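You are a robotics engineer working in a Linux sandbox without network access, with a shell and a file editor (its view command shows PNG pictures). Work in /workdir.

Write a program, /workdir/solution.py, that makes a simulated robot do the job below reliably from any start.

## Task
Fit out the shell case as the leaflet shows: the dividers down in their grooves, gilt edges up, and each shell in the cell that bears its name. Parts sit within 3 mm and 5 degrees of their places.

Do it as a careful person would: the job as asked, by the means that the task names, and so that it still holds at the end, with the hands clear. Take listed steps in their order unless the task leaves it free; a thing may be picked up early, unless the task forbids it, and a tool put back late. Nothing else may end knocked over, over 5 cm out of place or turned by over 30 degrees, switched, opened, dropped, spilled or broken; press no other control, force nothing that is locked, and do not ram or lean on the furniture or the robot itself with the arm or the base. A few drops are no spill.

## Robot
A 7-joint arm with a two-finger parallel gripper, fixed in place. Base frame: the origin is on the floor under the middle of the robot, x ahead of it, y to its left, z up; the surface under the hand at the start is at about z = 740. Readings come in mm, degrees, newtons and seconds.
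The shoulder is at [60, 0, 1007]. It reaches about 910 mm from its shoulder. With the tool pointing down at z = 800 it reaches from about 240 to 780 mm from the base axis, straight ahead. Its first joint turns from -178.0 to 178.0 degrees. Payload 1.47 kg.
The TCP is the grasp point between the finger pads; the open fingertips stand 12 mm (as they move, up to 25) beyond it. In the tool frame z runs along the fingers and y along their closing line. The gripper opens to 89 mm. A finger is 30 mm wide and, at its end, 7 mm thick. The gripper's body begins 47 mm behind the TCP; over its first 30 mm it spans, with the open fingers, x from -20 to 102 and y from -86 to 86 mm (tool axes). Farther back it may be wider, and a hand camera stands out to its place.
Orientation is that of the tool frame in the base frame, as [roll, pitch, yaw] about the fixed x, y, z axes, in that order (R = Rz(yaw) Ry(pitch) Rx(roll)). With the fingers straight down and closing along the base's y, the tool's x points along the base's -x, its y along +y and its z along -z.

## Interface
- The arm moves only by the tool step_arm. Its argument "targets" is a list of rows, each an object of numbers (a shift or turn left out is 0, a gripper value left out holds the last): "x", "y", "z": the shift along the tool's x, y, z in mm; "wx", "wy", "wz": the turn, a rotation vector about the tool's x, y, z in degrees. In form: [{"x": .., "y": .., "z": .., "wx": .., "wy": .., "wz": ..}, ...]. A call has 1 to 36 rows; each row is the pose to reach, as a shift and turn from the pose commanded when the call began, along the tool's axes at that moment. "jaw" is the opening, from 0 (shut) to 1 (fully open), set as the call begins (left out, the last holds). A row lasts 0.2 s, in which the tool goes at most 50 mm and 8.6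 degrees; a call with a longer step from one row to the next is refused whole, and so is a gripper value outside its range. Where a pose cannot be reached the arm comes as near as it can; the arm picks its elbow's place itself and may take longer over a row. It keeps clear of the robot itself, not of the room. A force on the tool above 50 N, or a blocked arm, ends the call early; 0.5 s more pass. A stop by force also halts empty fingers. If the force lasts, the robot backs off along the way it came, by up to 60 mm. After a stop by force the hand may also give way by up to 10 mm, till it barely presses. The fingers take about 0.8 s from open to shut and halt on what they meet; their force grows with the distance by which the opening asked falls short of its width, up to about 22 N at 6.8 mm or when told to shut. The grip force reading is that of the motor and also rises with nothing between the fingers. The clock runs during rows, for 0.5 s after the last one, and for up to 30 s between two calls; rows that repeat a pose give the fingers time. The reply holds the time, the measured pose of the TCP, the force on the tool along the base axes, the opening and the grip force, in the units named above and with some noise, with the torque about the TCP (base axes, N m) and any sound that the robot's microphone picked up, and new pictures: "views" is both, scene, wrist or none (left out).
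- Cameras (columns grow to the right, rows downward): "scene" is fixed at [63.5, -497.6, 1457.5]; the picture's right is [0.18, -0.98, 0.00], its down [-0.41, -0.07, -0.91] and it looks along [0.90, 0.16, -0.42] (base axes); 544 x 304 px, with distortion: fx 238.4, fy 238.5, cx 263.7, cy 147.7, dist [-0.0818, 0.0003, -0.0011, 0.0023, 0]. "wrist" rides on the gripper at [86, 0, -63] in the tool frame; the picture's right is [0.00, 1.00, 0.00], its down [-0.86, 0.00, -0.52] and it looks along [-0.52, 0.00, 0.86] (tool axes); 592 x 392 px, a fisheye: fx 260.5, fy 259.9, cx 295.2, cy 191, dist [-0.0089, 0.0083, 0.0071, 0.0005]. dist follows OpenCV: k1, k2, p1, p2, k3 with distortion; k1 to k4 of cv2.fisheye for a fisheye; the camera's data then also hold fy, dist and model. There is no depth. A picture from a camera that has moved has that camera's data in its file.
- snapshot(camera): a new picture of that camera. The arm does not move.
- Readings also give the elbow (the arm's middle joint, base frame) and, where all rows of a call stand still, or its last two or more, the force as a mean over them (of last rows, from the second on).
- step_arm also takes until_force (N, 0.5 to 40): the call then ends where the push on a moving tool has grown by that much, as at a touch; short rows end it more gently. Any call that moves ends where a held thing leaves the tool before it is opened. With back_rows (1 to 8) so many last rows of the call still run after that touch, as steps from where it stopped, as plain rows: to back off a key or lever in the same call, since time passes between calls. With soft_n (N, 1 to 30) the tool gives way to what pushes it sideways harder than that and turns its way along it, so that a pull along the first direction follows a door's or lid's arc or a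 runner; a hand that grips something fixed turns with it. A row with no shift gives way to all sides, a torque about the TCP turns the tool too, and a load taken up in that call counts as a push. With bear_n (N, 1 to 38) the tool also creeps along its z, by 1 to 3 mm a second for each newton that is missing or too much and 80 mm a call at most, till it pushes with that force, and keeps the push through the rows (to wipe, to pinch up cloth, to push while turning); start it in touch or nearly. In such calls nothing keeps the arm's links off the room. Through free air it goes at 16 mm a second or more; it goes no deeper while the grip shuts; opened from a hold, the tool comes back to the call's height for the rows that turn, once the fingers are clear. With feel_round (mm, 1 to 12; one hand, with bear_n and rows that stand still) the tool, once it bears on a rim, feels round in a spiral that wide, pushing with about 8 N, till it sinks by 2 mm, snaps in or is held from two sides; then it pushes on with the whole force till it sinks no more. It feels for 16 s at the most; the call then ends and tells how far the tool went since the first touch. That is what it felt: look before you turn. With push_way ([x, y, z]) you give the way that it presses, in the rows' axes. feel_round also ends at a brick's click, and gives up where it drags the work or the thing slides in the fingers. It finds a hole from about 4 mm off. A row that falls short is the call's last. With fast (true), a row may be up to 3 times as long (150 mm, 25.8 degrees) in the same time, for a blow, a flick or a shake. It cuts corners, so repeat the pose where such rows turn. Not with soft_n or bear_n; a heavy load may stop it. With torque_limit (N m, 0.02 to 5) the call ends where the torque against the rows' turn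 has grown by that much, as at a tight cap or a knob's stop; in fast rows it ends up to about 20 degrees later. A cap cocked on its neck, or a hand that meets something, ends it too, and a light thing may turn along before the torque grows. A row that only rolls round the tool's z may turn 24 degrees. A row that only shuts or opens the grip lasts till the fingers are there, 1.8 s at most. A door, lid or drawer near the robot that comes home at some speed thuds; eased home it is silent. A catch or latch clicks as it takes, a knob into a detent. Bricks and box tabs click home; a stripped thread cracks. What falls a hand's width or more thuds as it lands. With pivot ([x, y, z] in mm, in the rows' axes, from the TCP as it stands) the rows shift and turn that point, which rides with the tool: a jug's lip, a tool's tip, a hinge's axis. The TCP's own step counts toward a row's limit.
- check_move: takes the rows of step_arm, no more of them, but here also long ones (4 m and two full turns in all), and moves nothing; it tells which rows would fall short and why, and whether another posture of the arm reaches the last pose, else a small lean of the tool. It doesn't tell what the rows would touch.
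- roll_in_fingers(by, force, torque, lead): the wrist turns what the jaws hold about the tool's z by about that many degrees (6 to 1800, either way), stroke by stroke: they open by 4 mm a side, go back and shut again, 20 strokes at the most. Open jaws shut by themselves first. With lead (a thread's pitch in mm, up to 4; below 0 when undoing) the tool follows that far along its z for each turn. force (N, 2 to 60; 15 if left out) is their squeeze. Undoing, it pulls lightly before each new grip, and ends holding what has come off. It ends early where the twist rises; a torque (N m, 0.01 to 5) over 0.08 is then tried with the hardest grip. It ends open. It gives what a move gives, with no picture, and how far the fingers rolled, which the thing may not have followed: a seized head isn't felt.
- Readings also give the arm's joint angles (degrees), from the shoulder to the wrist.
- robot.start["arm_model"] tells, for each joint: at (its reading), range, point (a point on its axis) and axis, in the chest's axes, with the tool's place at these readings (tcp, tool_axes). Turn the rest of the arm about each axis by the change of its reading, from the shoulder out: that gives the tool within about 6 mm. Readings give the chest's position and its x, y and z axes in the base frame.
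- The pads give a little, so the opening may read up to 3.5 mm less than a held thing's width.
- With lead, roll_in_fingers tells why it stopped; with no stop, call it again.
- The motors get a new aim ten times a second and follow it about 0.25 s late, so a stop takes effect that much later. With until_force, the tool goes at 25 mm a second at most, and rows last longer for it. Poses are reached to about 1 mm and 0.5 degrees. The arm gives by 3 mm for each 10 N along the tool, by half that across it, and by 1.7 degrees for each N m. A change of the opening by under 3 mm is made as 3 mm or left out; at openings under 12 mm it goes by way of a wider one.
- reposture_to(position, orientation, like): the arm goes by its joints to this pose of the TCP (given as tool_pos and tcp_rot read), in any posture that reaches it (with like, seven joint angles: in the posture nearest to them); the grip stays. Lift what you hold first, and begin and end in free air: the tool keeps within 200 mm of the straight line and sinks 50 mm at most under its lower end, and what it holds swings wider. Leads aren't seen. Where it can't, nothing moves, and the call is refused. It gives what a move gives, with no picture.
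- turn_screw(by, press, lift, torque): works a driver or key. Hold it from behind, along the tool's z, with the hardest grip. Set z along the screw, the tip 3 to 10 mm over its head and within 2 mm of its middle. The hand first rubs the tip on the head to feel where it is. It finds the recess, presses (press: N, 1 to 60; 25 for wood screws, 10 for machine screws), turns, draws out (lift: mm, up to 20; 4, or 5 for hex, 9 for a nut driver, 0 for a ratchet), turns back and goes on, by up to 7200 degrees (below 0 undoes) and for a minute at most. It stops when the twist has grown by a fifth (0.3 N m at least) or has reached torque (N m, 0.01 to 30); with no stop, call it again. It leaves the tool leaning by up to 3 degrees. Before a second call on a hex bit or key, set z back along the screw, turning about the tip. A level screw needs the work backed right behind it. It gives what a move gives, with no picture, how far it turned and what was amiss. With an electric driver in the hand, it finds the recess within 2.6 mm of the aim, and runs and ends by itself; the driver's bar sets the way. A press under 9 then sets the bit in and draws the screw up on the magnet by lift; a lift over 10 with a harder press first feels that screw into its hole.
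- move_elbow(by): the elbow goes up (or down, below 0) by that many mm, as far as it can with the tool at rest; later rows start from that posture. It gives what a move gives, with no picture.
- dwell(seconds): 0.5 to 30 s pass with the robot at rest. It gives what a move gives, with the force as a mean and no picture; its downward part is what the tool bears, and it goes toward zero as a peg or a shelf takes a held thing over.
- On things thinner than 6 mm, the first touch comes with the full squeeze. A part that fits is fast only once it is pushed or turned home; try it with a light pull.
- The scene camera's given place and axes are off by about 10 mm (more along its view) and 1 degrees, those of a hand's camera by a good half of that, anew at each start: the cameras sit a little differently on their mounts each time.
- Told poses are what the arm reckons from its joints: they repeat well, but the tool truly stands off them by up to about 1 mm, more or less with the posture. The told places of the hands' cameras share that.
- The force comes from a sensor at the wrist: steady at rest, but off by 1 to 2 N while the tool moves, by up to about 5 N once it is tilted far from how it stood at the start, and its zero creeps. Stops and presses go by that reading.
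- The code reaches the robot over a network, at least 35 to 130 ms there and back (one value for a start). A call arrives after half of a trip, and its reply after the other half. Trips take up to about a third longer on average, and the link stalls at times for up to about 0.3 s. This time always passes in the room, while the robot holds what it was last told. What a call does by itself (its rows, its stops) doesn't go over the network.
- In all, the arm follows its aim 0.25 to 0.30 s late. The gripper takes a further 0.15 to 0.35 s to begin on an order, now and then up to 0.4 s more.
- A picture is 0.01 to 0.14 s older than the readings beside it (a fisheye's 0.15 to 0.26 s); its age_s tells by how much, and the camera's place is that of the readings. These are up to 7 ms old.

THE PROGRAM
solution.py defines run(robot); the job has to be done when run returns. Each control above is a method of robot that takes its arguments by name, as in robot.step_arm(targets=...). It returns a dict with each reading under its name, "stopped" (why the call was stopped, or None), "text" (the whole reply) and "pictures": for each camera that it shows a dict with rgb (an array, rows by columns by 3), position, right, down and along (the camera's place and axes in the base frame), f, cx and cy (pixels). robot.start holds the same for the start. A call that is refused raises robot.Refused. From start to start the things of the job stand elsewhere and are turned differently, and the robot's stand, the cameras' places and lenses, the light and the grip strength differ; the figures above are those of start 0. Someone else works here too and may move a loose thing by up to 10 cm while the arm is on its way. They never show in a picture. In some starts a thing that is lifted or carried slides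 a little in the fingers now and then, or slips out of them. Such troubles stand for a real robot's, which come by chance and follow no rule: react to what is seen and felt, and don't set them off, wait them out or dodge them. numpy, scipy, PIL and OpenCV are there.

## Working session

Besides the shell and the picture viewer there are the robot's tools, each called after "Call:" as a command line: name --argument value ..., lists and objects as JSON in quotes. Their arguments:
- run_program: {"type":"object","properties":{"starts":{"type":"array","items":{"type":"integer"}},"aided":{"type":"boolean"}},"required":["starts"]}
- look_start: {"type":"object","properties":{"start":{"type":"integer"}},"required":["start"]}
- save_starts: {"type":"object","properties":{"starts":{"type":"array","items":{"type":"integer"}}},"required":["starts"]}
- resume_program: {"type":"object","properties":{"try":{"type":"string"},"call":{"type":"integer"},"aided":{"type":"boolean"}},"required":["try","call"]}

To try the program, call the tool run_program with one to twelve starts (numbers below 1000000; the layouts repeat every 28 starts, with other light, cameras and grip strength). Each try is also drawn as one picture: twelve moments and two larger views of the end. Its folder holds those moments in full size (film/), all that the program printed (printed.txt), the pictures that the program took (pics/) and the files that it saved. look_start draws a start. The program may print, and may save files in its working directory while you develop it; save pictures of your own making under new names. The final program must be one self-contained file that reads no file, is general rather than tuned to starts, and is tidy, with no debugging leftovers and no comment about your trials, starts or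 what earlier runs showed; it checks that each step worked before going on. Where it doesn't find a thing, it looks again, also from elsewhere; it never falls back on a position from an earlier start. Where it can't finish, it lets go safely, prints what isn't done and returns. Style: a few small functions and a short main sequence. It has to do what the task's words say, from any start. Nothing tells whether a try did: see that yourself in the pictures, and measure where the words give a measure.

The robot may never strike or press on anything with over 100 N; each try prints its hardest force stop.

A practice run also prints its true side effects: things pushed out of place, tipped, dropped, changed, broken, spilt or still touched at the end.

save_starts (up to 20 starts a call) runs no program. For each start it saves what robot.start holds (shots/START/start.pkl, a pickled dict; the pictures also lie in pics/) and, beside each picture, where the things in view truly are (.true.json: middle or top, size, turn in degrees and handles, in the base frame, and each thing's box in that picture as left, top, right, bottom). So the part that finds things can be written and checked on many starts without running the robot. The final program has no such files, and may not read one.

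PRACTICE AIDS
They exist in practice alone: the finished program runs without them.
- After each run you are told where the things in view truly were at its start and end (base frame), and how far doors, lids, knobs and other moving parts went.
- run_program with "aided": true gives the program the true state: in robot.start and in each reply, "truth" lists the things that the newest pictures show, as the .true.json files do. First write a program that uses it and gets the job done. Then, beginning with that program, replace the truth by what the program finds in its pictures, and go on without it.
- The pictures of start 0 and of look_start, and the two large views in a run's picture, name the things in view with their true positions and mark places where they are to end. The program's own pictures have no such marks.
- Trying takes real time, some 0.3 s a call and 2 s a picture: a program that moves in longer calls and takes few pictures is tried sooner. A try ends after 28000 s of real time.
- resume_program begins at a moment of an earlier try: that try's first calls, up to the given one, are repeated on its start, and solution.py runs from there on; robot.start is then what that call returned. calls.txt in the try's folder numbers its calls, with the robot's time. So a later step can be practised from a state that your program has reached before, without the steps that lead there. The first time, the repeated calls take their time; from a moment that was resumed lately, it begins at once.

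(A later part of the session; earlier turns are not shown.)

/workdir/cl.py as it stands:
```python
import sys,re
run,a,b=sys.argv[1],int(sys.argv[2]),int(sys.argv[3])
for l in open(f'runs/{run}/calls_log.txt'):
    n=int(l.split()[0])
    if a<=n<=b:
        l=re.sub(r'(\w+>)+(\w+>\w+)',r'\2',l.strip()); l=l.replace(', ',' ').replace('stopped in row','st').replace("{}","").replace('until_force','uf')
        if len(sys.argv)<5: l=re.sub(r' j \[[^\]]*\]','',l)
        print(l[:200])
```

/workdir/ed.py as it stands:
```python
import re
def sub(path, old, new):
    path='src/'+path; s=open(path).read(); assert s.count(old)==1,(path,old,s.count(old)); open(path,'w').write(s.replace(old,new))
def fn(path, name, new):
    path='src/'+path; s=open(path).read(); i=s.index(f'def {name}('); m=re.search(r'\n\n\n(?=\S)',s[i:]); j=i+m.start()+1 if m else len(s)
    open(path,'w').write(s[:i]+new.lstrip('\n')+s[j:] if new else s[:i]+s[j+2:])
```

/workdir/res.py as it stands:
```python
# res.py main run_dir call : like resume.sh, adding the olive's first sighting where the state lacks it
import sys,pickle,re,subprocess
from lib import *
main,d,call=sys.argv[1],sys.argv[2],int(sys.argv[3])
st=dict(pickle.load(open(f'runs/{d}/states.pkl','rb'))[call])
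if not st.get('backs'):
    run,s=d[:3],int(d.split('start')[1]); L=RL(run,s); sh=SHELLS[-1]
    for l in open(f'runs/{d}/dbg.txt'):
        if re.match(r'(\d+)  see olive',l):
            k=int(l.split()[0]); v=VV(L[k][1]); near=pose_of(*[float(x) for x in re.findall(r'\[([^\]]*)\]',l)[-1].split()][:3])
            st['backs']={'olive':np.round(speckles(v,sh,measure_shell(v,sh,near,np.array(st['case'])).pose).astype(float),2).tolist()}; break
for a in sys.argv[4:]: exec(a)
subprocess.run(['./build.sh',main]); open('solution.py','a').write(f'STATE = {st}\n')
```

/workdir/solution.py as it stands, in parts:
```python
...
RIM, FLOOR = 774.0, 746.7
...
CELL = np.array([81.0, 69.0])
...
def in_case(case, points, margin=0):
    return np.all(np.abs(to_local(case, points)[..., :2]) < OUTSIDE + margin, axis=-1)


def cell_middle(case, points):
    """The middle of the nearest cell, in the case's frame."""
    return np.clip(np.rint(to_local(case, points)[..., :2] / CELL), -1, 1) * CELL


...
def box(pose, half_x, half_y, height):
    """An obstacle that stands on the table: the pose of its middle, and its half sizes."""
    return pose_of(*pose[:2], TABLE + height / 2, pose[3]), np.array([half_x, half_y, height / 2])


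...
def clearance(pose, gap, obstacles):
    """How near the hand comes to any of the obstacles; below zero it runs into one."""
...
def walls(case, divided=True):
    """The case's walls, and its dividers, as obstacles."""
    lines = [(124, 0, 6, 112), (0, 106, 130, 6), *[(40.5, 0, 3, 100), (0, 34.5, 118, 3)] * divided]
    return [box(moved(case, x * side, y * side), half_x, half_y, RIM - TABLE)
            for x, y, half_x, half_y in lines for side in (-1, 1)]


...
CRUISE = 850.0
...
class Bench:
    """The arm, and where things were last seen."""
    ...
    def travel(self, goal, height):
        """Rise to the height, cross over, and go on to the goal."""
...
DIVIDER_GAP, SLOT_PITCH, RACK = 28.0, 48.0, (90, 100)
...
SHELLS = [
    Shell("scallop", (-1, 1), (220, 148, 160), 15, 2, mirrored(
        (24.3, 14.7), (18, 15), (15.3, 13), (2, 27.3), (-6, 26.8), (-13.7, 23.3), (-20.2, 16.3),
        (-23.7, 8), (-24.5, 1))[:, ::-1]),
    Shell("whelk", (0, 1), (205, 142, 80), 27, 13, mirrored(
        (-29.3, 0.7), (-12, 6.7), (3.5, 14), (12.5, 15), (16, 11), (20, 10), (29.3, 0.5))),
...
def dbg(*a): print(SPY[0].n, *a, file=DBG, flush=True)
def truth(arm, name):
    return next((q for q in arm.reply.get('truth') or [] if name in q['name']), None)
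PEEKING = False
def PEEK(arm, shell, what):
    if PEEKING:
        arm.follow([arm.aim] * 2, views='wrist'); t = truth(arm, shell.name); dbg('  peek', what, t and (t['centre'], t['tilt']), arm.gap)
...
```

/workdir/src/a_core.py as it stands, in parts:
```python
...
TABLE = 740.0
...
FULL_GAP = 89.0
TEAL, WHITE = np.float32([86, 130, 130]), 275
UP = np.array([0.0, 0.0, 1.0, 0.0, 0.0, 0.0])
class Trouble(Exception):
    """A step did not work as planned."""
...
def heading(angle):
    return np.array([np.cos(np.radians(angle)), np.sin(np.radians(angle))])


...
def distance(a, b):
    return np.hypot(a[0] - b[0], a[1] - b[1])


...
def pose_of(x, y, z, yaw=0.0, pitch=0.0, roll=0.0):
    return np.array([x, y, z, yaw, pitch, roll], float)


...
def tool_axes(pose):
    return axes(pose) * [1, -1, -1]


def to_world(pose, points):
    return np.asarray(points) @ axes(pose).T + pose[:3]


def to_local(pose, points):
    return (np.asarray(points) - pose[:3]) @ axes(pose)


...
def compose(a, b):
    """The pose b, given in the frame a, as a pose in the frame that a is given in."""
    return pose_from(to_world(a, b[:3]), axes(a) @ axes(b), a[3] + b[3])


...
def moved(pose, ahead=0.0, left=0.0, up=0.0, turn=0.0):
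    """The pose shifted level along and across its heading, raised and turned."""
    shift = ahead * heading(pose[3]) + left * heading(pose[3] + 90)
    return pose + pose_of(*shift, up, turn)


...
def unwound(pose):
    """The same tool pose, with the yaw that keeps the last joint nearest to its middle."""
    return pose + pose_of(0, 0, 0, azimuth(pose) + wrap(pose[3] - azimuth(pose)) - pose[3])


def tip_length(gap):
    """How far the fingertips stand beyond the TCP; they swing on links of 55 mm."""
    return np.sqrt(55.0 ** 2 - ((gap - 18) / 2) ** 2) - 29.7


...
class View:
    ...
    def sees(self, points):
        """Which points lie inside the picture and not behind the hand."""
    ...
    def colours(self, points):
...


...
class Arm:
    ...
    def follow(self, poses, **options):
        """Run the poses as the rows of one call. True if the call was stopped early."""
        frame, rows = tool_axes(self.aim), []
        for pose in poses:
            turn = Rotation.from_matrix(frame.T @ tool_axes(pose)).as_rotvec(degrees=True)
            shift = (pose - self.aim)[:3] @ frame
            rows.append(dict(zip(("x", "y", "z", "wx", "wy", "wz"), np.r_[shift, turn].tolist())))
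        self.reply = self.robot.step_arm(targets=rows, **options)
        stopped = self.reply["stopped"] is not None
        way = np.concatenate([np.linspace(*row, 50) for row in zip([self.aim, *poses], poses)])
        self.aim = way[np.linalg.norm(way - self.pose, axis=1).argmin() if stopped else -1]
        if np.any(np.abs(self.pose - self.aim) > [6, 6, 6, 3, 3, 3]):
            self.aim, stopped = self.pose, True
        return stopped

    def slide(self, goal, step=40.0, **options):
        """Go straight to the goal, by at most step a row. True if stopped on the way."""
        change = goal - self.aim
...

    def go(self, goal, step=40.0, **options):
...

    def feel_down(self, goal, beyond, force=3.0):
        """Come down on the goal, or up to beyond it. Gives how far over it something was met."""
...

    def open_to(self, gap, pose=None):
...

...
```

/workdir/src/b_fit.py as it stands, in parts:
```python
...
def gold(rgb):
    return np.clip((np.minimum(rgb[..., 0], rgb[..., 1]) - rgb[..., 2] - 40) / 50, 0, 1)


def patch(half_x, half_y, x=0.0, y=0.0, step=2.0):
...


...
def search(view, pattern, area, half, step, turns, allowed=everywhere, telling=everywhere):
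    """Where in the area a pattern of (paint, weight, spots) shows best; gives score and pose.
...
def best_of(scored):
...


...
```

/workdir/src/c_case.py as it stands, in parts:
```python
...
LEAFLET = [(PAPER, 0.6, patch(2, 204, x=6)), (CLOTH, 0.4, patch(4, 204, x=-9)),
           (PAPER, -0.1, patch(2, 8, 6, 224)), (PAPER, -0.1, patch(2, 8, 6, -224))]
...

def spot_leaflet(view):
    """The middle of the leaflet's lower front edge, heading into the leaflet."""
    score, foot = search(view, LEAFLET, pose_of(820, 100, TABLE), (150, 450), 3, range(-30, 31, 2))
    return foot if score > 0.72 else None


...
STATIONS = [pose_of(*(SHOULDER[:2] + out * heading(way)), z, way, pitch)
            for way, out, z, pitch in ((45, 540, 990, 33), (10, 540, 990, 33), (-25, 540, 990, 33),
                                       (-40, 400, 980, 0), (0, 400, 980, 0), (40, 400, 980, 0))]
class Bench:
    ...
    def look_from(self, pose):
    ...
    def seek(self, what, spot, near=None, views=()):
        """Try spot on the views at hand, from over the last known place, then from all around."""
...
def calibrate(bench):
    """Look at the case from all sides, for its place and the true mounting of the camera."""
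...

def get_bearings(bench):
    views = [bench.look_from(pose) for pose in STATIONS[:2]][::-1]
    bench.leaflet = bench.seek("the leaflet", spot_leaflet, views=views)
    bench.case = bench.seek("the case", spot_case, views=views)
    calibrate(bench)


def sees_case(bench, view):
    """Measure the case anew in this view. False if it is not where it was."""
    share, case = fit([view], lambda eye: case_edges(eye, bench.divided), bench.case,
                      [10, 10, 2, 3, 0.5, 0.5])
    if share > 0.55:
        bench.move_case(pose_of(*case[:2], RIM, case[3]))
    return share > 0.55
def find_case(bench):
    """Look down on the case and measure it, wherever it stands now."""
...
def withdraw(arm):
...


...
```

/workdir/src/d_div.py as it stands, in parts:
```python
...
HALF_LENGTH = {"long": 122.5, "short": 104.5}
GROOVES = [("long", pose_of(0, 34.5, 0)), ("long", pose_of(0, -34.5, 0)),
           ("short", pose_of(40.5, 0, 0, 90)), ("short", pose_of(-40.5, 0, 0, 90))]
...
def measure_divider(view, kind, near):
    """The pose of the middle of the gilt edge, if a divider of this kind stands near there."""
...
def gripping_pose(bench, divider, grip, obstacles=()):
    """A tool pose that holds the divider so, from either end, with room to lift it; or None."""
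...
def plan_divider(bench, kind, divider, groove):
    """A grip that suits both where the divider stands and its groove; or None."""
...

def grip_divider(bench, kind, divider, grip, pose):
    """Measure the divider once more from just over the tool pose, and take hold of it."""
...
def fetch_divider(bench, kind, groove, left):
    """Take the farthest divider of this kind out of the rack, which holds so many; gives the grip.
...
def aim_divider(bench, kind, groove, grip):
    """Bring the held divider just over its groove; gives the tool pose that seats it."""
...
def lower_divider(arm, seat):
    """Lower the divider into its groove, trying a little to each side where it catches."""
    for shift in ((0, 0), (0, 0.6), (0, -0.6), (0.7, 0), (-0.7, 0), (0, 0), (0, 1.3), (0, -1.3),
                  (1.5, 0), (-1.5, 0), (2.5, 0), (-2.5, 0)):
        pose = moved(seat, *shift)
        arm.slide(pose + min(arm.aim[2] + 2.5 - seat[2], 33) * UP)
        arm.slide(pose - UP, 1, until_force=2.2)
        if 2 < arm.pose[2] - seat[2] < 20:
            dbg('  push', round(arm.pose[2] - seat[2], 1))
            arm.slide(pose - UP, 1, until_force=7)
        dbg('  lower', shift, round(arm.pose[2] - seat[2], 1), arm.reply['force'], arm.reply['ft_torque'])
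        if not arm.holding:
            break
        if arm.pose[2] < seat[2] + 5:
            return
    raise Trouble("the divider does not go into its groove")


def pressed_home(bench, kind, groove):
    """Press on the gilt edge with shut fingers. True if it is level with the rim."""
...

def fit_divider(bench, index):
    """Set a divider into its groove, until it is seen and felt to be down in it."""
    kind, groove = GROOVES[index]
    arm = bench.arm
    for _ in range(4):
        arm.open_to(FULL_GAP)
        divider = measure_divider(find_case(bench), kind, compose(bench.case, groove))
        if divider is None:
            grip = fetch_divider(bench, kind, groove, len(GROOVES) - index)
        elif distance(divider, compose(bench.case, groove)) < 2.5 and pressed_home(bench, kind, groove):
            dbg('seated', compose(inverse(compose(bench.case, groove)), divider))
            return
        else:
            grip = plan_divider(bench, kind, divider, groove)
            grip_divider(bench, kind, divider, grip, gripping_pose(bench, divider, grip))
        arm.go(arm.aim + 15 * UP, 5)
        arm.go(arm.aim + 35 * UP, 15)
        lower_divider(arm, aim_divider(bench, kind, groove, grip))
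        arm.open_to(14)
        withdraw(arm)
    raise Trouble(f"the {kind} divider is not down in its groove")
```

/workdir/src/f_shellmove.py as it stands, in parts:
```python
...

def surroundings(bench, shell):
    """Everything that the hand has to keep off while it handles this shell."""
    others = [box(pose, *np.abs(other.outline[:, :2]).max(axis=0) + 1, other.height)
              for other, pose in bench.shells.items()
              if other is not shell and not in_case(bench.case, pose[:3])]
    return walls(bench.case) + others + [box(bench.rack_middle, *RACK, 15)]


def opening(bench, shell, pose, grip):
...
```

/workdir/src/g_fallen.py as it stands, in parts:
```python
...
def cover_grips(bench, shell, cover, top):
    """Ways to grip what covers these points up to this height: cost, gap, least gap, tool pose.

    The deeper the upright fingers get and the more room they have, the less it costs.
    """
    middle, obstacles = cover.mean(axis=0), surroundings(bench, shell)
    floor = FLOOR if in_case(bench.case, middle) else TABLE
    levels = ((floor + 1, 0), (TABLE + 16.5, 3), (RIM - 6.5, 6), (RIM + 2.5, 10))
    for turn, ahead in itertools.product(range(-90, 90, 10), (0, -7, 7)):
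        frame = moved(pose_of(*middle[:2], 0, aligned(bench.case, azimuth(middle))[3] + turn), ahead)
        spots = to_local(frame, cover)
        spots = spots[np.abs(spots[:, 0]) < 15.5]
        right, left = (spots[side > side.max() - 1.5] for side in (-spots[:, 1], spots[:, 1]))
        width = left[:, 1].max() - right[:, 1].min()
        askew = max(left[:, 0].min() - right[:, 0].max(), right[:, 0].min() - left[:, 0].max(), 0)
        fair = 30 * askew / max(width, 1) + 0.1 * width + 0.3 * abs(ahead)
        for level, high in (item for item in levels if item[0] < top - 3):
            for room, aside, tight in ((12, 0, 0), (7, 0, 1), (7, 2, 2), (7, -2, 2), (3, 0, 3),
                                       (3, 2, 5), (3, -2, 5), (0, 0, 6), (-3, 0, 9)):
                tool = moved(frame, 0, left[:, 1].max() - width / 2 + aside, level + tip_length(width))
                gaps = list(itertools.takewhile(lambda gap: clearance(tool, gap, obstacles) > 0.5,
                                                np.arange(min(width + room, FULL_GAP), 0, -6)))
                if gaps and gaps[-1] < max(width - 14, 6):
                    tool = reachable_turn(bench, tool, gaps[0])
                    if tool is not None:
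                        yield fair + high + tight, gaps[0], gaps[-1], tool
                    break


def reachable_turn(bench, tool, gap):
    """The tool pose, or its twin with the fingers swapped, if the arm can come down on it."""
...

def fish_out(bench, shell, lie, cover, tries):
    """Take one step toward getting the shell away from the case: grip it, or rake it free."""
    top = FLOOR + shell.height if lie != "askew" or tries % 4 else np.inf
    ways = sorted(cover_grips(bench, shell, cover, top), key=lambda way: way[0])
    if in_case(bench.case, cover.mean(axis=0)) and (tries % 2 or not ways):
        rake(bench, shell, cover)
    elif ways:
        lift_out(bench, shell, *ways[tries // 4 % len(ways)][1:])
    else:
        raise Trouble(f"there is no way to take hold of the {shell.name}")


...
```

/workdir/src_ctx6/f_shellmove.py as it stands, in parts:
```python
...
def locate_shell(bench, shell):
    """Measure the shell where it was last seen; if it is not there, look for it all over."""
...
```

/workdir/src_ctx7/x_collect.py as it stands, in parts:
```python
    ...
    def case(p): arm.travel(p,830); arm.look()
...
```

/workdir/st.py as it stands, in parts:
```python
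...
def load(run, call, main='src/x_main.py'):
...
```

```bash
cd /workdir && cat > t2.py <<'EOF'
from ed import *
sub('a_core.py','130, 130]), 275','130, 130]), 265')
sub('b_fit.py','- rgb[..., 2] - 40) / 50','- rgb[..., 2] - 38) / 44')
fn('c_case.py','spot_leaflet','''
def spot_leaflet(view):
    """How well the leaflet shows, and the middle of its lower front edge, heading into it."""
    return search(view, LEAFLET, pose_of(820, 100, TABLE), (150, 450), 3, range(-30, 31, 2))
''')
fn('c_case.py','get_bearings','''
def get_bearings(bench):
    views = []
    for pose in STATIONS:
        views.insert(0, bench.look_from(pose))
        score, foot = best_of(map(spot_leaflet, views))
        if score > 0.9 - 0.08 * len(views) and len(views) > 1:
            break
    else:
        raise Trouble("the leaflet is not to be seen")
    bench.leaflet, bench.case = foot, bench.seek("the case", spot_case, views=views)
    calibrate(bench)
''')
fn('d_div.py','fit_divider','''
def fit_divider(bench, index):
    """Set a divider into its groove, until it is seen and felt to be down in it."""
    kind, groove = GROOVES[index]
    arm = bench.arm
    for _ in range(4):
        arm.open_to(FULL_GAP)
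        view, seat = find_case(bench), compose(bench.case, groove)
        line = to_world(seat, patch(HALF_LENGTH[kind] - 10, 1))[None]
        if gold(view.colours(line)[view.sees(line)]).mean() > 0.5 and pressed_home(bench, kind, groove):
            return
        divider = measure_divider(view, kind, seat)
        if divider is None:
            grip = fetch_divider(bench, kind, groove, len(GROOVES) - index)
        else:
            grip = plan_divider(bench, kind, divider, groove)
            grip_divider(bench, kind, divider, grip, gripping_pose(bench, divider, grip))
        arm.go(arm.aim + 15 * UP, 5)
        arm.go(arm.aim + 35 * UP, 15)
        lower_divider(arm, aim_divider(bench, kind, groove, grip))
        arm.open_to(14)
        withdraw(arm)
    raise Trouble(f"the {kind} divider is not down in its groove")
''')
EOF
python t2.py; python cl.py 036_start304 140 172 j | cut -c1-200; python - <<'EOF'
import pickle,numpy as np
np.set_printoptions(precision=2,suppress=True,linewidth=200)
for s in (304,):
    S=pickle.load(open(f'/workdir/runs/036_start{s}/states.pkl','rb')); last=None
    for k,v in S.items():
        if v['case'] is not None and v['case']!=last and k<260: print(s,k,np.array(v['case'])[[0,1,3]],end=' | '); last=v['case']
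EOF
python cl.py 036_start304 202 208 j | cut -c1-200
```

```text
140 228.9 attempt>fit_divider [554.2 473.8 829.9 2.7 24.9 0.2] e [0.6 -0.4 -0.1 -0.2] F [1.1 0.0 -0.9] [0.03 0.1 0.01] g 6.0 27.4 j [57 40 -12 91 -18 33 60] 
141 230.9 aim_divider>travel [622.5 447.6 829.6 24.9 25.2 0.2] e [-0.4 -0.1 -0.1 -0.3] F [1.5 0.0 -0.2] [0.03 0.21 0.04] g 6.0 27.4 j [38 43 1 88 -15 26 26] 
142 232.9 aim_divider>travel [673.9 309.4 828.8 69.8 25.2 -0.0] e [-0.5 -0.3 -0.4 -0.0] F [0.6 -0.2 -0.2] [0.04 0.11 0.02] g 6.0 27.0 j [-5 46 35 90 -9 34 -46] 
143 234.3 aim_divider>travel [642.4 219.0 828.9 91.8 25.0 0.1] e [-0.8 0.2 -0.1 -0.4] F [0.3 -0.2 0.4] [-0.01 0.07 0.0] g 6.0 27.4 j [-23 45 45 96 -8 45 -75] 
144 235.9 aim_divider>travel [642.8 219.2 824.4 91.8 25.0 0.1] e [-0.4 0.4 -0.6 -0.4] F [0.4 0.2 0.2] [-0.05 0.1 0.02] g 6.0 27.2 j [-22 46 45 96 -8 44 -75] 
145 236.9 aim_divider>look [643.6 218.6 824.4 91.8 25.0 0.1] e [0.5 -0.3 -0.4 -0.2] F [0.1 -0.1 0.2] [-0.01 0.05 -0.01] g 6.0 26.9 j [-22 46 45 96 -8 44 -75] 
146 238.1 fit_divider>aim_divider [643.5 218.6 812.8 92.4 25.0 0.1] e [-0.2 -0.3 -0.2 0.2] F [0.0 -0.5 0.3] [0.04 0.05 -0.01] g 6.0 27.3 j [-22 47 44 95 -9 44 -76] 
147 238.9 fit_divider>lower_divider [643.5 218.6 813.2 92.3 25.0 0.1] e [-0.2 -0.3 0.2 0.1] F [0.1 -0.4 0.3] [0.03 0.06 -0.01] g 6.0 27.2 j [-22 47 44 95 -9 44 -76] 
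148 241.3 fit_divider>lower_divider [643.7 218.3 805.6 92.2 25.0 0.1] e [0.0 -0.6 12.6 0.0] F [-0.3 -0.4 0.5] [-0.03 0.1 -0.06] g 6.0 27.2 j [-22 48 44 95 -9 43 -76] {'uf': 2.2} st 9: the force on the
149 242.1 fit_divider>lower_divider [643.7 218.5 808.6 92.4 25.0 0.0] e [0.6 -0.4 0.5 0.2] F [0.4 0.0 0.3] [-0.02 0.08 0.01] g 6.0 27.5 j [-22 47 44 95 -9 43 -76] 
150 243.6 fit_divider>lower_divider [643.2 219.3 806.5 92.3 25.0 0.1] e [0.1 0.4 17.8 0.1] F [-0.1 -0.9 0.3] [0.08 0.03 -0.02] g 6.0 27.3 j [-22 48 44 96 -9 43 -76] {'uf': 2.2} st 4: the force on the 
151 244.4 fit_divider>lower_divider [643.9 218.6 808.5 92.4 25.0 0.0] e [-0.4 -0.3 -0.5 0.2] F [0.3 -0.4 -0.2] [0.05 0.09 -0.01] g 6.0 27.5 j [-22 47 44 95 -9 43 -76] 
152 246.3 fit_divider>lower_divider [643.8 218.5 806.1 92.2 24.9 0.1] e [-0.5 -0.4 16.5 0.0] F [-0.4 -0.5 0.7] [-0.04 0.08 -0.06] g 6.0 27.0 j [-22 48 44 95 -9 43 -76] {'uf': 2.2} st 6: the force on t
153 247.2 fit_divider>lower_divider [643.7 220.1 809.3 92.4 25.0 0.0] e [0.1 0.5 0.7 0.2] F [0.4 -0.4 0.3] [0.03 0.08 0.0] g 6.0 27.0 j [-22 47 44 95 -9 43 -76] 
154 248.5 fit_divider>lower_divider [643.8 219.8 807.2 92.3 25.0 0.1] e [0.2 0.2 18.4 0.1] F [0.2 -0.9 0.3] [0.04 0.06 -0.02] g 6.0 27.2 j [-22 48 44 95 -9 43 -76] {'uf': 2.2} st 3: the force on the t
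155 249.3 fit_divider>lower_divider [643.5 218.6 810.2 92.3 25.0 0.1] e [-0.2 0.4 0.5 0.1] F [0.2 -0.4 -0.1] [0.05 0.07 -0.01] g 6.0 27.2 j [-22 47 44 96 -9 43 -76] 
156 251.1 fit_divider>lower_divider [643.4 218.3 805.6 92.3 25.0 0.1] e [-0.3 0.1 15.7 0.1] F [-0.1 -0.5 0.3] [0.04 0.04 -0.02] g 6.0 27.5 j [-22 48 44 96 -9 43 -76] {'uf': 2.2} st 6: the force on the
157 251.9 fit_divider>lower_divider [644.2 219.3 809.1 92.4 25.0 0.1] e [0.5 0.4 1.0 0.2] F [0.2 -0.3 0.1] [0.03 0.07 -0.01] g 6.0 27.2 j [-22 47 44 95 -9 43 -76] 
158 253.4 fit_divider>lower_divider [643.8 218.7 806.0 92.2 25.0 0.1] e [0.1 -0.2 17.3 0.0] F [-0.4 -0.3 0.4] [-0.02 0.05 -0.06] g 6.0 27.3 j [-22 48 44 95 -9 43 -76] {'uf': 2.2} st 5: the force on th
159 254.2 fit_divider>lower_divider [642.2 219.1 808.6 92.3 25.0 0.0] e [-0.2 0.2 0.1 0.1] F [0.1 -0.3 0.2] [0.01 0.05 -0.01] g 6.0 27.4 j [-22 47 44 96 -9 43 -76] 
160 256.0 fit_divider>lower_divider [642.9 218.8 805.6 92.3 25.0 0.0] e [0.5 -0.1 16.8 0.1] F [0.3 -0.5 0.4] [0.04 0.03 -0.05] g 6.0 27.6 j [-22 47 44 96 -9 43 -76] {'uf': 2.2} st 6: the force on the 
161 256.9 fit_divider>lower_divider [644.7 219.7 807.1 92.4 25.0 0.1] e [-0.3 0.7 -1.0 0.2] F [0.2 -0.4 0.2] [0.03 0.06 -0.01] g 6.0 27.5 j [-22 48 44 95 -9 43 -76] 
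162 258.2 fit_divider>lower_divider [645.1 219.2 807.1 92.4 24.9 -0.0] e [0.1 0.2 18.4 0.2] F [0.0 -0.1 1.0] [-0.04 0.02 -0.01] g 6.0 27.6 j [-21 48 44 95 -9 43 -76] {'uf': 2.2} st 4: the force on the
163 259.0 fit_divider>lower_divider [643.8 220.7 809.5 92.3 25.0 -0.0] e [0.2 0.3 -0.1 0.1] F [0.4 -0.3 0.3] [0.02 0.08 0.0] g 6.0 27.5 j [-22 47 44 95 -9 43 -75] 
164 260.8 fit_divider>lower_divider [643.6 220.5 807.4 92.3 25.2 0.1] e [-0.0 0.1 17.6 0.1] F [0.0 -0.1 1.5] [0.12 0.03 -0.03] g 6.0 27.3 j [-22 48 44 95 -9 43 -76] {'uf': 2.2} st 6: the force on the 
165 261.6 fit_divider>lower_divider [643.3 217.6 809.3 92.3 25.0 0.1] e [-0.4 0.2 -0.6 0.1] F [0.0 -0.3 0.3] [0.02 0.04 -0.01] g 6.0 27.2 j [-22 47 44 96 -9 43 -76] 
166 263.4 fit_divider>lower_divider [643.6 217.9 805.3 92.3 25.0 0.1] e [-0.1 0.5 15.4 0.1] F [-0.1 -0.2 0.2] [0.02 0.08 -0.03] g 6.0 27.4 j [-22 48 44 96 -9 43 -76] {'uf': 2.2} st 6: the force on the
167 264.2 fit_divider>lower_divider [643.0 221.5 808.3 92.3 25.0 0.1] e [-0.6 0.1 0.5 0.1] F [0.3 -0.2 0.0] [0.03 0.07 0.0] g 6.0 27.4 j [-21 47 44 95 -9 43 -75] 
168 265.5 fit_divider>lower_divider [643.8 221.9 807.7 92.4 25.1 0.1] e [0.2 0.5 19.8 0.2] F [0.2 -0.4 1.1] [0.13 0.09 0.01] g 6.0 27.3 j [-21 48 44 95 -9 43 -76] {'uf': 2.2} st 3: the force on the to
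169 266.3 fit_divider>lower_divider [644.0 216.6 809.6 92.3 25.0 0.1] e [0.2 0.2 -0.6 0.1] F [0.6 -0.3 0.1] [0.04 0.12 0.02] g 6.0 27.5 j [-22 47 44 95 -9 43 -76] 
170 267.9 fit_divider>lower_divider [644.0 216.6 807.3 92.4 24.9 0.0] e [0.2 0.2 16.6 0.2] F [0.3 0.3 0.9] [-0.03 0.05 0.01] g 6.0 27.8 j [-22 47 44 95 -9 43 -76] {'uf': 2.2} st 5: the force on the to
171 268.9 let_go>travel [642.9 217.0 849.7 92.3 25.0 0.0] e [-0.9 0.6 -0.3 0.1] F [0.4 -0.4 -0.1] [0.05 0.1 0.01] g 6.0 27.3 j [-23 43 46 95 -7 47 -75] 
172 270.3 let_go>travel [674.6 308.4 850.3 69.8 25.3 0.1] e [-0.3 0.7 0.3 -0.1] F [0.8 0.2 -0.4] [0.02 0.14 0.04] g 6.0 27.5 j [-5 44 36 89 -8 36 -46] 
304 8 [610. 225.   4.] | 304 37 [602.44 221.82   2.2 ] | 304 41 [602.33 222.1    2.18] | 304 61 [602.81 222.17   2.26] | 304 74 [602.65 221.74   2.22] | 304 86 [602.68 222.04   2.16] | 304 105 [602.32 221.6    2.14] | 304 115 [602.62 222.     2.18] | 304 125 [602.56 221.84   2.15] | 304 146 [602.99 222.03   2.2 ] | 304 184 [602.82 221.96   2.21] | 304 203 [602.7  221.75   2.24] | 304 215 [602.66 221.8    2.15] | 304 225 [602.66 221.96   2.21] | 304 248 [602.36 221.88   2.17] | 202 317.6 aim_divider>look [643.9 218.9 824.0 92.4 25.1 0.0] e [0.3 -0.1 -0.7 0.1] F [-0.1 -0.3 0.1] [0.02 0.03 -0.03] g 6.0 27.5 j [-21 45 44 95 -6 44 -77] 
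203 318.8 fit_divider>aim_divider [643.4 218.1 812.2 92.4 25.1 0.0] e [0.0 -0.4 -0.8 0.2] F [0.3 -0.4 0.6] [-0.01 0.09 0.01] g 6.0 26.9 j [-21 46 43 96 -7 43 -77] 
204 319.6 fit_divider>lower_divider [643.2 218.0 811.9 92.4 25.1 0.0] e [-0.2 -0.5 -1.1 0.2] F [0.0 -0.1 0.4] [-0.02 0.04 -0.01] g 6.0 27.3 j [-21 46 43 96 -7 43 -77] 
205 321.7 fit_divider>lower_divider [643.3 218.0 807.1 92.4 25.2 0.0] e [-0.1 -0.5 14.1 0.2] F [-0.1 -0.3 0.5] [0.0 0.03 -0.03] g 6.0 27.1 j [-21 47 43 96 -7 43 -77] {'uf': 2.2} st 8: the force on the
206 322.6 fit_divider>lower_divider [642.6 219.1 809.1 92.4 25.1 0.0] e [-0.2 0.6 -0.5 0.2] F [0.0 -0.3 0.3] [0.02 0.05 -0.02] g 6.0 27.6 j [-21 46 43 96 -7 43 -77] 
207 327.2 fit_divider>lower_divider [643.1 218.7 789.3 92.3 25.2 0.0] e [0.3 0.2 -0.5 0.1] F [0.3 -0.1 0.1] [0.01 0.06 -0.02] g 6.0 27.0 j [-20 48 42 96 -8 41 -77] {'uf': 2.2}
208 330.1 fit_divider>lower_divider [643.1 218.8 780.4 92.3 25.1 0.0] e [0.3 0.3 1.4 0.1] F [0.3 0.2 0.7] [-0.06 0.04 -0.04] g 6.0 27.2 j [-20 49 41 96 -8 40 -77] {'uf': 2.2} st 11: the force on the t
```

```bash
cd /workdir && cat > t2.py <<'EOF'
from ed import *
sub('d_div.py','''    for shift in ((0, 0), (0, 0.6), (0, -0.6), (0.7, 0), (-0.7, 0), (0, 0), (0, 1.3), (0, -1.3),
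                  (1.5, 0), (-1.5, 0), (2.5, 0), (-2.5, 0)):
        pose = moved(seat, *shift)
''','''    shifts = np.array([(0, 0.6, 0, 0), (0.7, 0, 0, 0), (0, 0.4, 0, 0.3), (0, 0.4, 0, -0.3),
                       (0, 1.3, 0, 0), (1.5, 0, 0, 0), (2.5, 0, 0, 0)])
    for shift in [(), *(side * shift for shift in shifts for side in (1, -1))]:
        pose = moved(seat, *shift)
''')
EOF
python t2.py; awk '$1>=335 && $1<=460' runs/036_start302/dbg.txt | cut -c1-170; python cl.py 036_start302 352 359;  python cl.py 036_start302 405 410; python cl.py 036_start302 424 428
```

```text
339  see turret [0.58, 1.0, 0.98] [548.8 129.9 746.7 184.2]
339 LIE turret upright None
339 OFF turret [-0.5 -0.3] -0.7
346  see moon snail [0.72, 0.96, 0.98] [ 547.8 -140.2  740.   253.2]
346 LIE moon snail upright None
353   took moon snail turn 90.0 pitch 0 w 39.6 open 49.8 gap 39.0 ground 0.4 [0.3, -0.4, 0.1]
358   laid drop 0.0 met 11.8 [0.3, -0.2, 0.5] 34.9
358 TROUBLE the moon snail does not go into its cell
369  see moon snail [0.72, 0.92, 0.97] [ 549.2 -135.8  740.   613.5]
369 LIE moon snail upright None
376   took moon snail turn 90.0 pitch 0 w 39.6 open 49.8 gap 39.0 ground 0.6 [-0.2, -0.1, 2.4]
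382   laid drop 0.0 met -0.3 [0.0, -0.1, 1.0] 39.0
390  see moon snail [0.55, 0.82, 0.94] [391.1  45.9 746.7 546.2]
390 LIE moon snail upright None
390 OFF moon snail [0.9 1.1] 1.3
397  see starfish [0.67, 0.94, 1.03] [ 776.4 -249.4  740.   463.1]
397 LIE starfish upright None
409 LOST 668.1 take_shell>close_on>open_to [ 772.6 -249.6  770.7   -4.9   10.3   -0.5] gap 42.9
409 TROUBLE the fingers did not get the starfish
415  see starfish [0.64, 0.94, 1.03] [ 779.1 -253.5  740.   104.9]
415 LIE starfish upright None
427 TROUBLE the fingers did not get the starfish
433  see cockle [0.79, 1.0, 0.99] [ 538.8 -398.1  740.   420.4]
433 LIE cockle upright None
440   took cockle turn 270.0 pitch 0 w 43.6 open 53.8 gap 43.2 ground 0.5 [0.1, -1.1, 1.9]
446   laid drop 0.0 met -0.1 [0.1, 0.0, 0.2] 43.2
454  see cockle [0.61, 0.86, 0.98] [397.7 -22.  746.7 544.2]
454 LIE cockle upright None
454 OFF cockle [-0.   0.1] -0.5
459  see cowrie [0.51, 1.0, 0.98] [ 633.1 -146.4  740.   625.6]
459 LIE cowrie upright None
352 573.9 place_shell>take_shell [547.7 -140.8 764.2 -16.7 0.1 -0.1] e [-0.1 -0.6 -0.2 0.1] F [0.6 -0.4 -0.3] [0.06 0.09 0.01] g 49.6 0.2 
353 576.1 close_on>open_to [547.8 -140.6 764.6 -16.7 0.1 -0.0] e [0.0 -0.4 0.2 0.1] F [0.3 -0.4 0.1] [0.05 0.06 0.01] g 39.0 27.3 {'jaw': 0.34402926484231194}
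354 577.7 place_shell>take_shell [547.6 -140.2 812.5 -16.7 0.1 -0.0] e [-0.2 0.0 0.3 0.1] F [0.4 -0.1 -0.8] [0.01 0.06 0.0] g 39.0 27.6 
355 581.0 lay_in_cell>travel [392.9 47.1 812.5 -85.1 0.1 -0.1] e [0.2 -0.1 -0.4 0.1] F [0.3 -0.2 -0.3] [0.04 0.03 0.01] g 34.9 17.0 
356 582.1 lay_in_cell>look [392.9 47.1 812.5 -85.1 0.1 -0.1] e [0.1 -0.0 -0.3 0.0] F [0.5 -0.1 -0.3] [0.03 0.07 0.01] g 34.9 17.0 
357 583.0 place_shell>lay_in_cell [392.3 45.0 807.0 -85.1 0.1 -0.1] e [0.0 -0.5 0.1 0.1] F [0.5 -0.2 -0.5] [0.04 0.07 0.0] g 34.9 16.9 
358 585.8 lay_in_cell>feel_down [392.6 45.7 782.7 -85.1 0.1 -0.1] e [0.3 0.2 6.8 0.1] F [0.3 -0.2 0.5] [0.04 0.08 0.01] g 34.9 16.7 {'uf': 3.0} st 11: the force on the tool changed by as much
359 586.8 let_go>travel [392.1 45.5 850.0 -85.1 0.1 -0.0] e [-0.2 -0.0 0.0 0.1] F [0.3 -0.1 -0.3] [0.02 0.04 0.0] g 34.9 16.5 
405 660.9 take_shell>travel [770.7 -249.1 800.1 -5.0 10.0 0.0] e [-0.1 -0.2 0.3 -0.1] F [0.2 -0.4 -0.3] [0.05 0.0 0.03] g 62.1 0.0 
406 663.8 take_shell>feel_down [771.0 -248.4 767.4 -5.0 10.0 0.0] e [0.2 0.5 -0.5 -0.1] F [0.5 -0.3 -0.1] [0.04 0.05 0.03] g 62.1 0.1 {'uf': 3.0}
407 665.5 take_shell>feel_down [770.9 -248.4 763.6 -5.0 10.0 0.0] e [0.1 0.5 3.7 -0.1] F [0.5 -0.3 0.1] [0.05 0.04 0.03] g 62.1 0.2 {'uf': 3.0} st 5: the force on the tool changed by as much a
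408 666.3 restage>take_shell [770.9 -248.2 764.4 -5.0 10.0 0.0] e [0.1 0.7 -0.8 -0.1] F [0.6 -0.3 -0.2] [0.04 0.06 0.03] g 62.1 0.1 
409 668.1 close_on>open_to [772.6 -249.6 770.7 -4.9 10.3 -0.5] e [1.8 -0.7 5.5 -0.0] F [0.3 0.4 1.8] [-0.02 0.05 0.02] g 42.9 0.2 {'jaw': 0.4866079595082409} st 2: the held thing left the tool; the co
410 669.8 let_go>withdraw [772.1 -249.3 819.2 -4.9 10.3 -0.4] e [1.3 -0.4 5.2 -0.0] F [0.4 0.0 -0.1] [0.0 0.03 0.02] g 42.9 0.0 
424 690.6 take_shell>feel_down [778.5 -248.3 770.9 -75.1 20.1 0.1] e [0.9 -0.3 1.4 0.0] F [0.5 -0.1 -0.3] [0.0 0.06 -0.02] g 62.1 0.1 {'uf': 3.0}
425 692.4 take_shell>feel_down [778.4 -248.2 765.2 -75.1 20.1 0.1] e [0.8 -0.2 3.7 0.0] F [0.0 0.2 2.4] [-0.01 0.09 -0.02] g 62.4 0.5 {'uf': 3.0}
426 693.3 restage>take_shell [778.4 -248.5 767.7 -75.1 20.1 0.1] e [0.8 -0.5 1.0 0.0] F [0.5 0.0 -0.2] [-0.01 0.05 -0.02] g 62.1 0.2 
427 694.9 close_on>open_to [779.4 -248.1 771.1 -75.1 20.2 0.3] e [1.8 -0.1 4.4 0.0] F [1.2 0.2 3.1] [0.0 0.03 -0.01] g 43.5 0.9 {'jaw': 0.48660795950824093}
428 696.4 let_go>withdraw [777.9 -248.9 816.3 -75.1 20.1 0.1] e [0.3 -0.9 2.3 0.0] F [0.3 -0.2 -0.3] [0.01 0.03 -0.01] g 42.9 0.0 
```

```bash
cd /workdir && grep -E 'starfish' runs/036_start302/dbg.txt | tail -12 | cut -c1-150; grep -H 'did not get\|came down' runs/02[4-9]*/dbg.txt runs/03*/dbg.txt | cut -c6-120; grep -h 'took starfish' runs/02[4-9]*/dbg.txt runs/03*/dbg.txt | awk '{print $5,$7,$9,$13,$15}' | sort -k2n | tr '\n' ';'
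```

```text
701  see starfish [0.71, 0.94, 1.03] [ 623.5 -205.   740.   464.4]
701 LIE starfish upright None
708   took starfish turn 270.0 pitch 0 w 49.7 open 59.7 gap 49.9 ground 0.6 [0.5, -0.9, 1.9]
723  see starfish [0.44, 0.91, 1.01] [476.7  52.2 746.7 544.3]
723 LIE starfish upright None
723 OFF starfish [-1.1  2. ] -0.5
736  see starfish [0.49, 0.91, 1.0] [475.2  54.1 746.7 544.3]
736 LIE starfish upright None
736 OFF starfish [ 0.1 -0.1] -0.4
801  see starfish [0.45, 0.92, 1.0] [475.   54.2 746.7 544.3]
801 LIE starfish upright None
801 OFF starfish [ 0.2 -0.1] -0.5
030_start7/dbg.txt:295 TROUBLE the fingers did not get the moon snail
036_start302/dbg.txt:409 TROUBLE the fingers did not get the starfish
036_start302/dbg.txt:427 TROUBLE the fingers did not get the starfish
0.0 0 52.3 54.0 -0.1;0.0 0 52.3 54.0 0.2;0.0 0 52.3 54.0 0.2;270.0 0 49.7 49.9 0.0;270.0 0 49.7 49.9 0.6;270.0 0 49.7 50.0 -0.3;270.0 0 49.7 50.0 -0.8;270.0 0 49.7 50.0 0.1;270.0 0 49.7 50.1 0.1;270.0 0 49.7 50.4 0.0;90.0 0 49.7 49.9 -0.3;90.0 0 49.7 49.9 -0.5;90.0 0 49.7 49.9 -0.9;90.0 0 49.7 49.9 0.0;90.0 0 49.7 49.9 0.0;90.0 0 49.7 49.9 0.1;90.0 0 49.7 49.9 0.3;90.0 0 49.7 50.0 -0.3;90.0 0 49.7 50.0 -0.4;90.0 0 49.7 50.0 -0.5;90.0 0 49.7 50.0 0.0;90.0 0 49.7 50.0 0.1;90.0 0 49.7 50.0 1.0;90.0 0 49.7 50.1 -0.1;90.0 0 49.7 50.1 0.1;90.0 0 49.7 50.2 -0.3;180.0 10 52.3 54.0 1.4;252.0 10 52.3 54.0 0.3;270.0 10 49.7 40.4 0.0;270.0 10 49.7 41.6 -0.1;270.0 10 49.7 47.2 0.1;270.0 10 49.7 47.2 0.2;216.0 20 52.3 54.1 0.5;270.0 20 49.7 44.4 0.2;288.0 20 52.3 54.0 0.2;
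```

```bash
cd /workdir && cp -r src src_ctx9a && cat > t2.py <<'EOF'
from ed import *
sub('a_core.py','''            self.aim, stopped = self.pose, True
        return stopped
''','''            self.aim, stopped = self.pose, True
        elif "bear_n" in options:
            self.aim = self.pose
        return stopped
''')
fn('f_shellmove.py','surroundings','''
def surroundings(bench, shell):
    """Everything that the hand has to keep off while it handles this shell."""
    others = [box(pose, *np.abs(other.outline[:, :2]).max(axis=0) + 1, pose[2] - TABLE + other.height)
              for other, pose in bench.shells.items() if other is not shell and (
                  not in_case(bench.case, pose[:3]) or distance(pose, bench.shells[shell]) > 35)]
    return walls(bench.case) + others + [box(bench.rack_middle, *RACK, 15)]
''')
sub('g_fallen.py','''def fish_out(''','''def finger_at(finger, gap):
    """The tool pose that has the end of its right pad at this pose."""
    return compose(finger, pose_of(0, gap / 2, tip_length(gap)))


def pries(bench, shell, cover):
    """Ways to set a finger down beside the shell, the other one beyond the opposite wall.

    Each is the room beside the shell, the gap, the tool pose, and the foot of that wall.
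    """
    middle, obstacles = cell_middle(bench.case, cover.mean(axis=0)), surroundings(bench, shell)
    for turn in range(0, 360, 90):
        frame = compose(bench.case, pose_of(*middle, FLOOR - RIM, turn))
        spots, half = to_local(frame, cover), np.roll(CELL, turn // 90) / 2 - 3
        edge = spots[spots[:, 1] < spots[:, 1].min() + 4].mean(axis=0)[0]
        along, room = np.clip(edge, 16.5 - half[0], half[0] - 16.5), spots[:, 1].min() + half[1]
        for lean, gap in itertools.product((0, 6, 12, 19), range(50, 90, 3)):
            back = 15 + 29 * np.tan(np.radians(lean))
            finger = moved(frame, along, max(back, room - 4) - half[1]) + pose_of(0, 0, 0, 0, 0, lean)
            tools = [finger_at(moved(finger, 0, y), gap) for y in (0, 2 * half[1] - np.ptp(spots[:, 1]) - max(back, room - 4))]
            if (np.ptp(spots[:, 1]) + back < 2 * half[1] and to_local(frame, tools[0][:3])[1] + gap / 2 > half[1] + 6
                    and all(clearance(tool, gap, obstacles) > 0.5 for tool in tools)):
                tool = reachable_turn(bench, tools[0], gap)
                if tool is not None:
                    yield room - back, gap, tool, moved(frame, along, half[1])
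                    break


def pry_up(bench, shell, gap, tool, wall):
    """Push the shell against the wall and raise its near edge, till both fingers get at its faces."""
    arm, way = bench.arm, pose_of(*heading(wall[3] + 90), 0)
    arm.open_to(gap)
    bench.travel(tool + 32 * UP, CRUISE)
    rest = arm.force
    for _ in range(4):
        arm.slide(np.r_[arm.aim[:2], tool[2] - 2, tool[3:]], 1.5, until_force=4)
        dbg('  down', round(arm.pose[2] - tool[2], 1), arm.force - rest)
        if arm.pose[2] < tool[2] + 1.5:
            break
        start = arm.aim
        arm.follow(np.linspace(start, start + 6 * way, 7), bear_n=3)
        arm.slide(start + 2 * UP)
    arm.slide(arm.aim + 0.5 * UP)
    arm.slide(arm.aim + 25 * way, 1, until_force=2.5)
    dbg('  push', to_local(wall, arm.pose[:3]) - [0, gap / 2, 0], arm.force - rest, arm.gap); PEEK(arm, shell, 'pushed')
    top = np.r_[arm.aim[:2], RIM + 2 + tip_length(shell.height), tool[3], 0, 0]
    for part in (0.5, 1):
        arm.follow(np.linspace(arm.aim, arm.aim + part * (np.r_[arm.aim[:2], top[2:]] - arm.aim), 19)[1:], bear_n=3, push_way=(way[:3] @ tool_axes(arm.aim)).tolist())
        dbg('  lift', to_local(wall, arm.pose[:3]) - [0, gap / 2, 0], arm.force - rest, arm.gap, arm.reply['stopped']); PEEK(arm, shell, 'lifted')
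    goal = arm.aim - (to_local(wall, arm.aim[:3])[1] + shell.height / 2) * way
    for pose, width in zip(np.linspace(arm.aim, goal, 5)[1:], np.linspace(gap, shell.height, 5)[1:]):
        arm.open_to(width, pose)
        PEEK(arm, shell, 'closing')
    arm.open_to(0)
    dbg('  pried', arm.gap, arm.holding, arm.force - rest)


def fish_out(''')
EOF
python t2.py; cat > src/x_exp.py <<'EOF'

def run(robot):
    global PEEKING
    bench = Bench(robot); arm = bench.arm; PEEKING = True
    find_case(bench); S = {s.name.split()[0]: s for s in SHELLS}
    for s in bench.fallen:
        t = truth(arm, s.name)
        if t: bench.shells[s] = pose_of(*t['centre'][:2], FLOOR if in_case(bench.case, np.array(t['centre'])) else TABLE)
    for name in NAMES:
        shell = S[name]
        for k in range(2):
            lie, pose, cover = locate_shell(bench, shell); t = truth(arm, shell.name)
            dbg('AT', shell.name, lie, t and t['tilt'], to_local(bench.case, pose[:3])[:2] - cell_middle(bench.case, pose[:3]))
            ways = list(pries(bench, shell, cover)); dbg([(round(w[0]), w[1], round(w[2][5]), round(w[3][3] - bench.case[3])) for w in ways])
            if not ways: break
            _, gap, tool, wall = best_of(ways)
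            pry_up(bench, shell, gap, tool, wall)
            if arm.holding:
                arm.go(arm.aim + 35 * UP, 8); PEEK(arm, shell, 'up')
                bench.travel(unwound(pose_of(330 + 60 * NAMES.index(name), -330, TABLE + 60, arm.aim[3])), arm.aim[2]); arm.feel_down(arm.aim - 15 * UP, 5); arm.open_to(FULL_GAP); withdraw(arm); bench.shells[shell] = pose_of(*arm.aim[:2], TABLE)
                break
            arm.open_to(30); withdraw(arm)
EOF
python res.py src/x_exp.py 035_start119 231; echo "NAMES=['scallop','starfish','urchin','cockle']" >> solution.py
```

```text
(no output)
```

Call:
resume_program --try "035_start119" --call 231 --aided true

```text
start 119: the program crashed; ended at 410 s after 22 calls; force stops 0; side effects: none; picture: runs/037_start119/film.png
truly, at the start (base frame, mm): shell case middle [605.0, 0.0, 757.0], turned -90.0 degrees; long divider middle [553.0, 331.0, 760.0], turned 8.0 degrees; long divider middle [560.0, 283.0, 760.0], turned 8.0 degrees; short divider middle [567.0, 236.0, 760.0], turned 8.0 degrees; short divider middle [574.0, 188.0, 760.0], turned 8.0 degrees; small scallop shell middle [830.0, -319.0, 747.0], turned -6.0 degrees; small whelk shell middle [630.0, -299.0, 753.0], turned 5.0 degrees; small cockle shell middle [795.0, -186.0, 750.0], turned 119.0 degrees; small cowrie shell middle [399.0, -282.0, 750.0], turned -137.0 degrees; small red starfish middle [679.0, -204.0, 747.0], turned 78.0 degrees; small moon snail shell middle [759.0, -388.0, 750.0], turned -11.0 degrees; small turret shell middle [425.0, -83.0, 749.0], turned -41.0 degrees; small urchin shell middle [562.0, -360.0, 751.0], turned -156.0 degrees; small olive shell middle [772.0, -87.0, 750.0], turned -34.0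 degrees
truly, at the end (base frame, mm): shell case middle [605.0, 0.0, 757.0], turned -90.0 degrees; long divider middle [640.0, 0.0, 760.0], turned 90.0 degrees; long divider middle [570.0, 0.0, 760.0], turned 90.0 degrees; short divider middle [605.0, -41.0, 760.0], turned 0.0 degrees; short divider middle [606.0, 40.0, 760.0], turned 0.0 degrees; small scallop shell middle [830.0, -319.0, 747.0], turned -6.0 degrees; small whelk shell middle [630.0, -299.0, 753.0], turned 5.0 degrees; small cockle shell middle [795.0, -186.0, 750.0], turned 119.0 degrees; small cowrie shell middle [399.0, -282.0, 750.0], turned -137.0 degrees; small red starfish middle [679.0, -204.0, 747.0], turned 78.0 degrees; small moon snail shell middle [759.0, -388.0, 750.0], turned -11.0 degrees; small turret shell middle [425.0, -83.0, 749.0], turned -41.0 degrees; small urchin shell middle [562.0, -360.0, 751.0], turned -156.0 degrees; small olive shell middle [772.0, -87.0, 750.0], turned -34.0 degrees; teal mug middle [944.0, -536.0, 786.0], turned -110.0 degrees; shell case leaflet middle [955.0, -54.0, 873.0], turned -91.0 degrees
Traceback (most recent call last):
  File "solution.py", line 1849, in run
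    _run(Spy(robot))
    ~~~~^^^^^^^^^^^^
  File "solution.py", line 1783, in run
    pry_up(bench, shell, gap, tool, wall)
    ~~~~~~^^^^^^^^^^^^^^^^^^^^^^^^^^^^^^^
  File "solution.py", line 1511, in pry_up
    arm.open_to(width, pose)
    ~~~~~~~~~~~^^^^^^^^^^^^^
  File "solution.py", line 278, in open_to
    self.follow(poses, jaw=float(np.clip(gap / FULL_GAP, 0, 1)))
    ~~~~~~~~~~~^^^^^^^^^^^^^^^^^^^^^^^^^^^^^^^^^^^^^^^^^^^^^^^^^
  File "solution.py", line 247, in follow
    self.reply = self.robot.step_arm(targets=rows, **options)
                 ~~~~~~~~~~~~~~~~~~~^^^^^^^^^^^^^^^^^^^^^^^^^
  File "solution.py", line 1813, in g
    r = f(**kw); s.n += 1
Refused: row 1 steps farther than a row can; nothing moved
```

```bash
cd /workdir && cat runs/037_start*/dbg.txt | cut -c1-150 | grep -v ' see\| back \| cover\|TILT' | head -90
```

```text
7 AT scallop upright 0 [239.7 153.2]
7 [(-242, 68, 0, 90), (236, 65, 0, 270)]
13   down -2.4 [-0.3 -0.1 -0.3]
16   push [ -0.1 197.3  18.5] [-0.6  0.2 -0.4] 64.4
17   peek pushed ([830.0, -319.0, 747.0], 0) 64.4
18   lift [  0.6 204.7  34.8] [-0.4  0.2 -0.5] 64.4 None
19   peek lifted ([830.0, -319.0, 747.0], 0) 64.4
20   lift [  1.5 206.5  39.4] [-0.4  0.3 -0.6] 64.4 None
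21   peek lifted ([830.0, -319.0, 747.0], 0) 64.4
```

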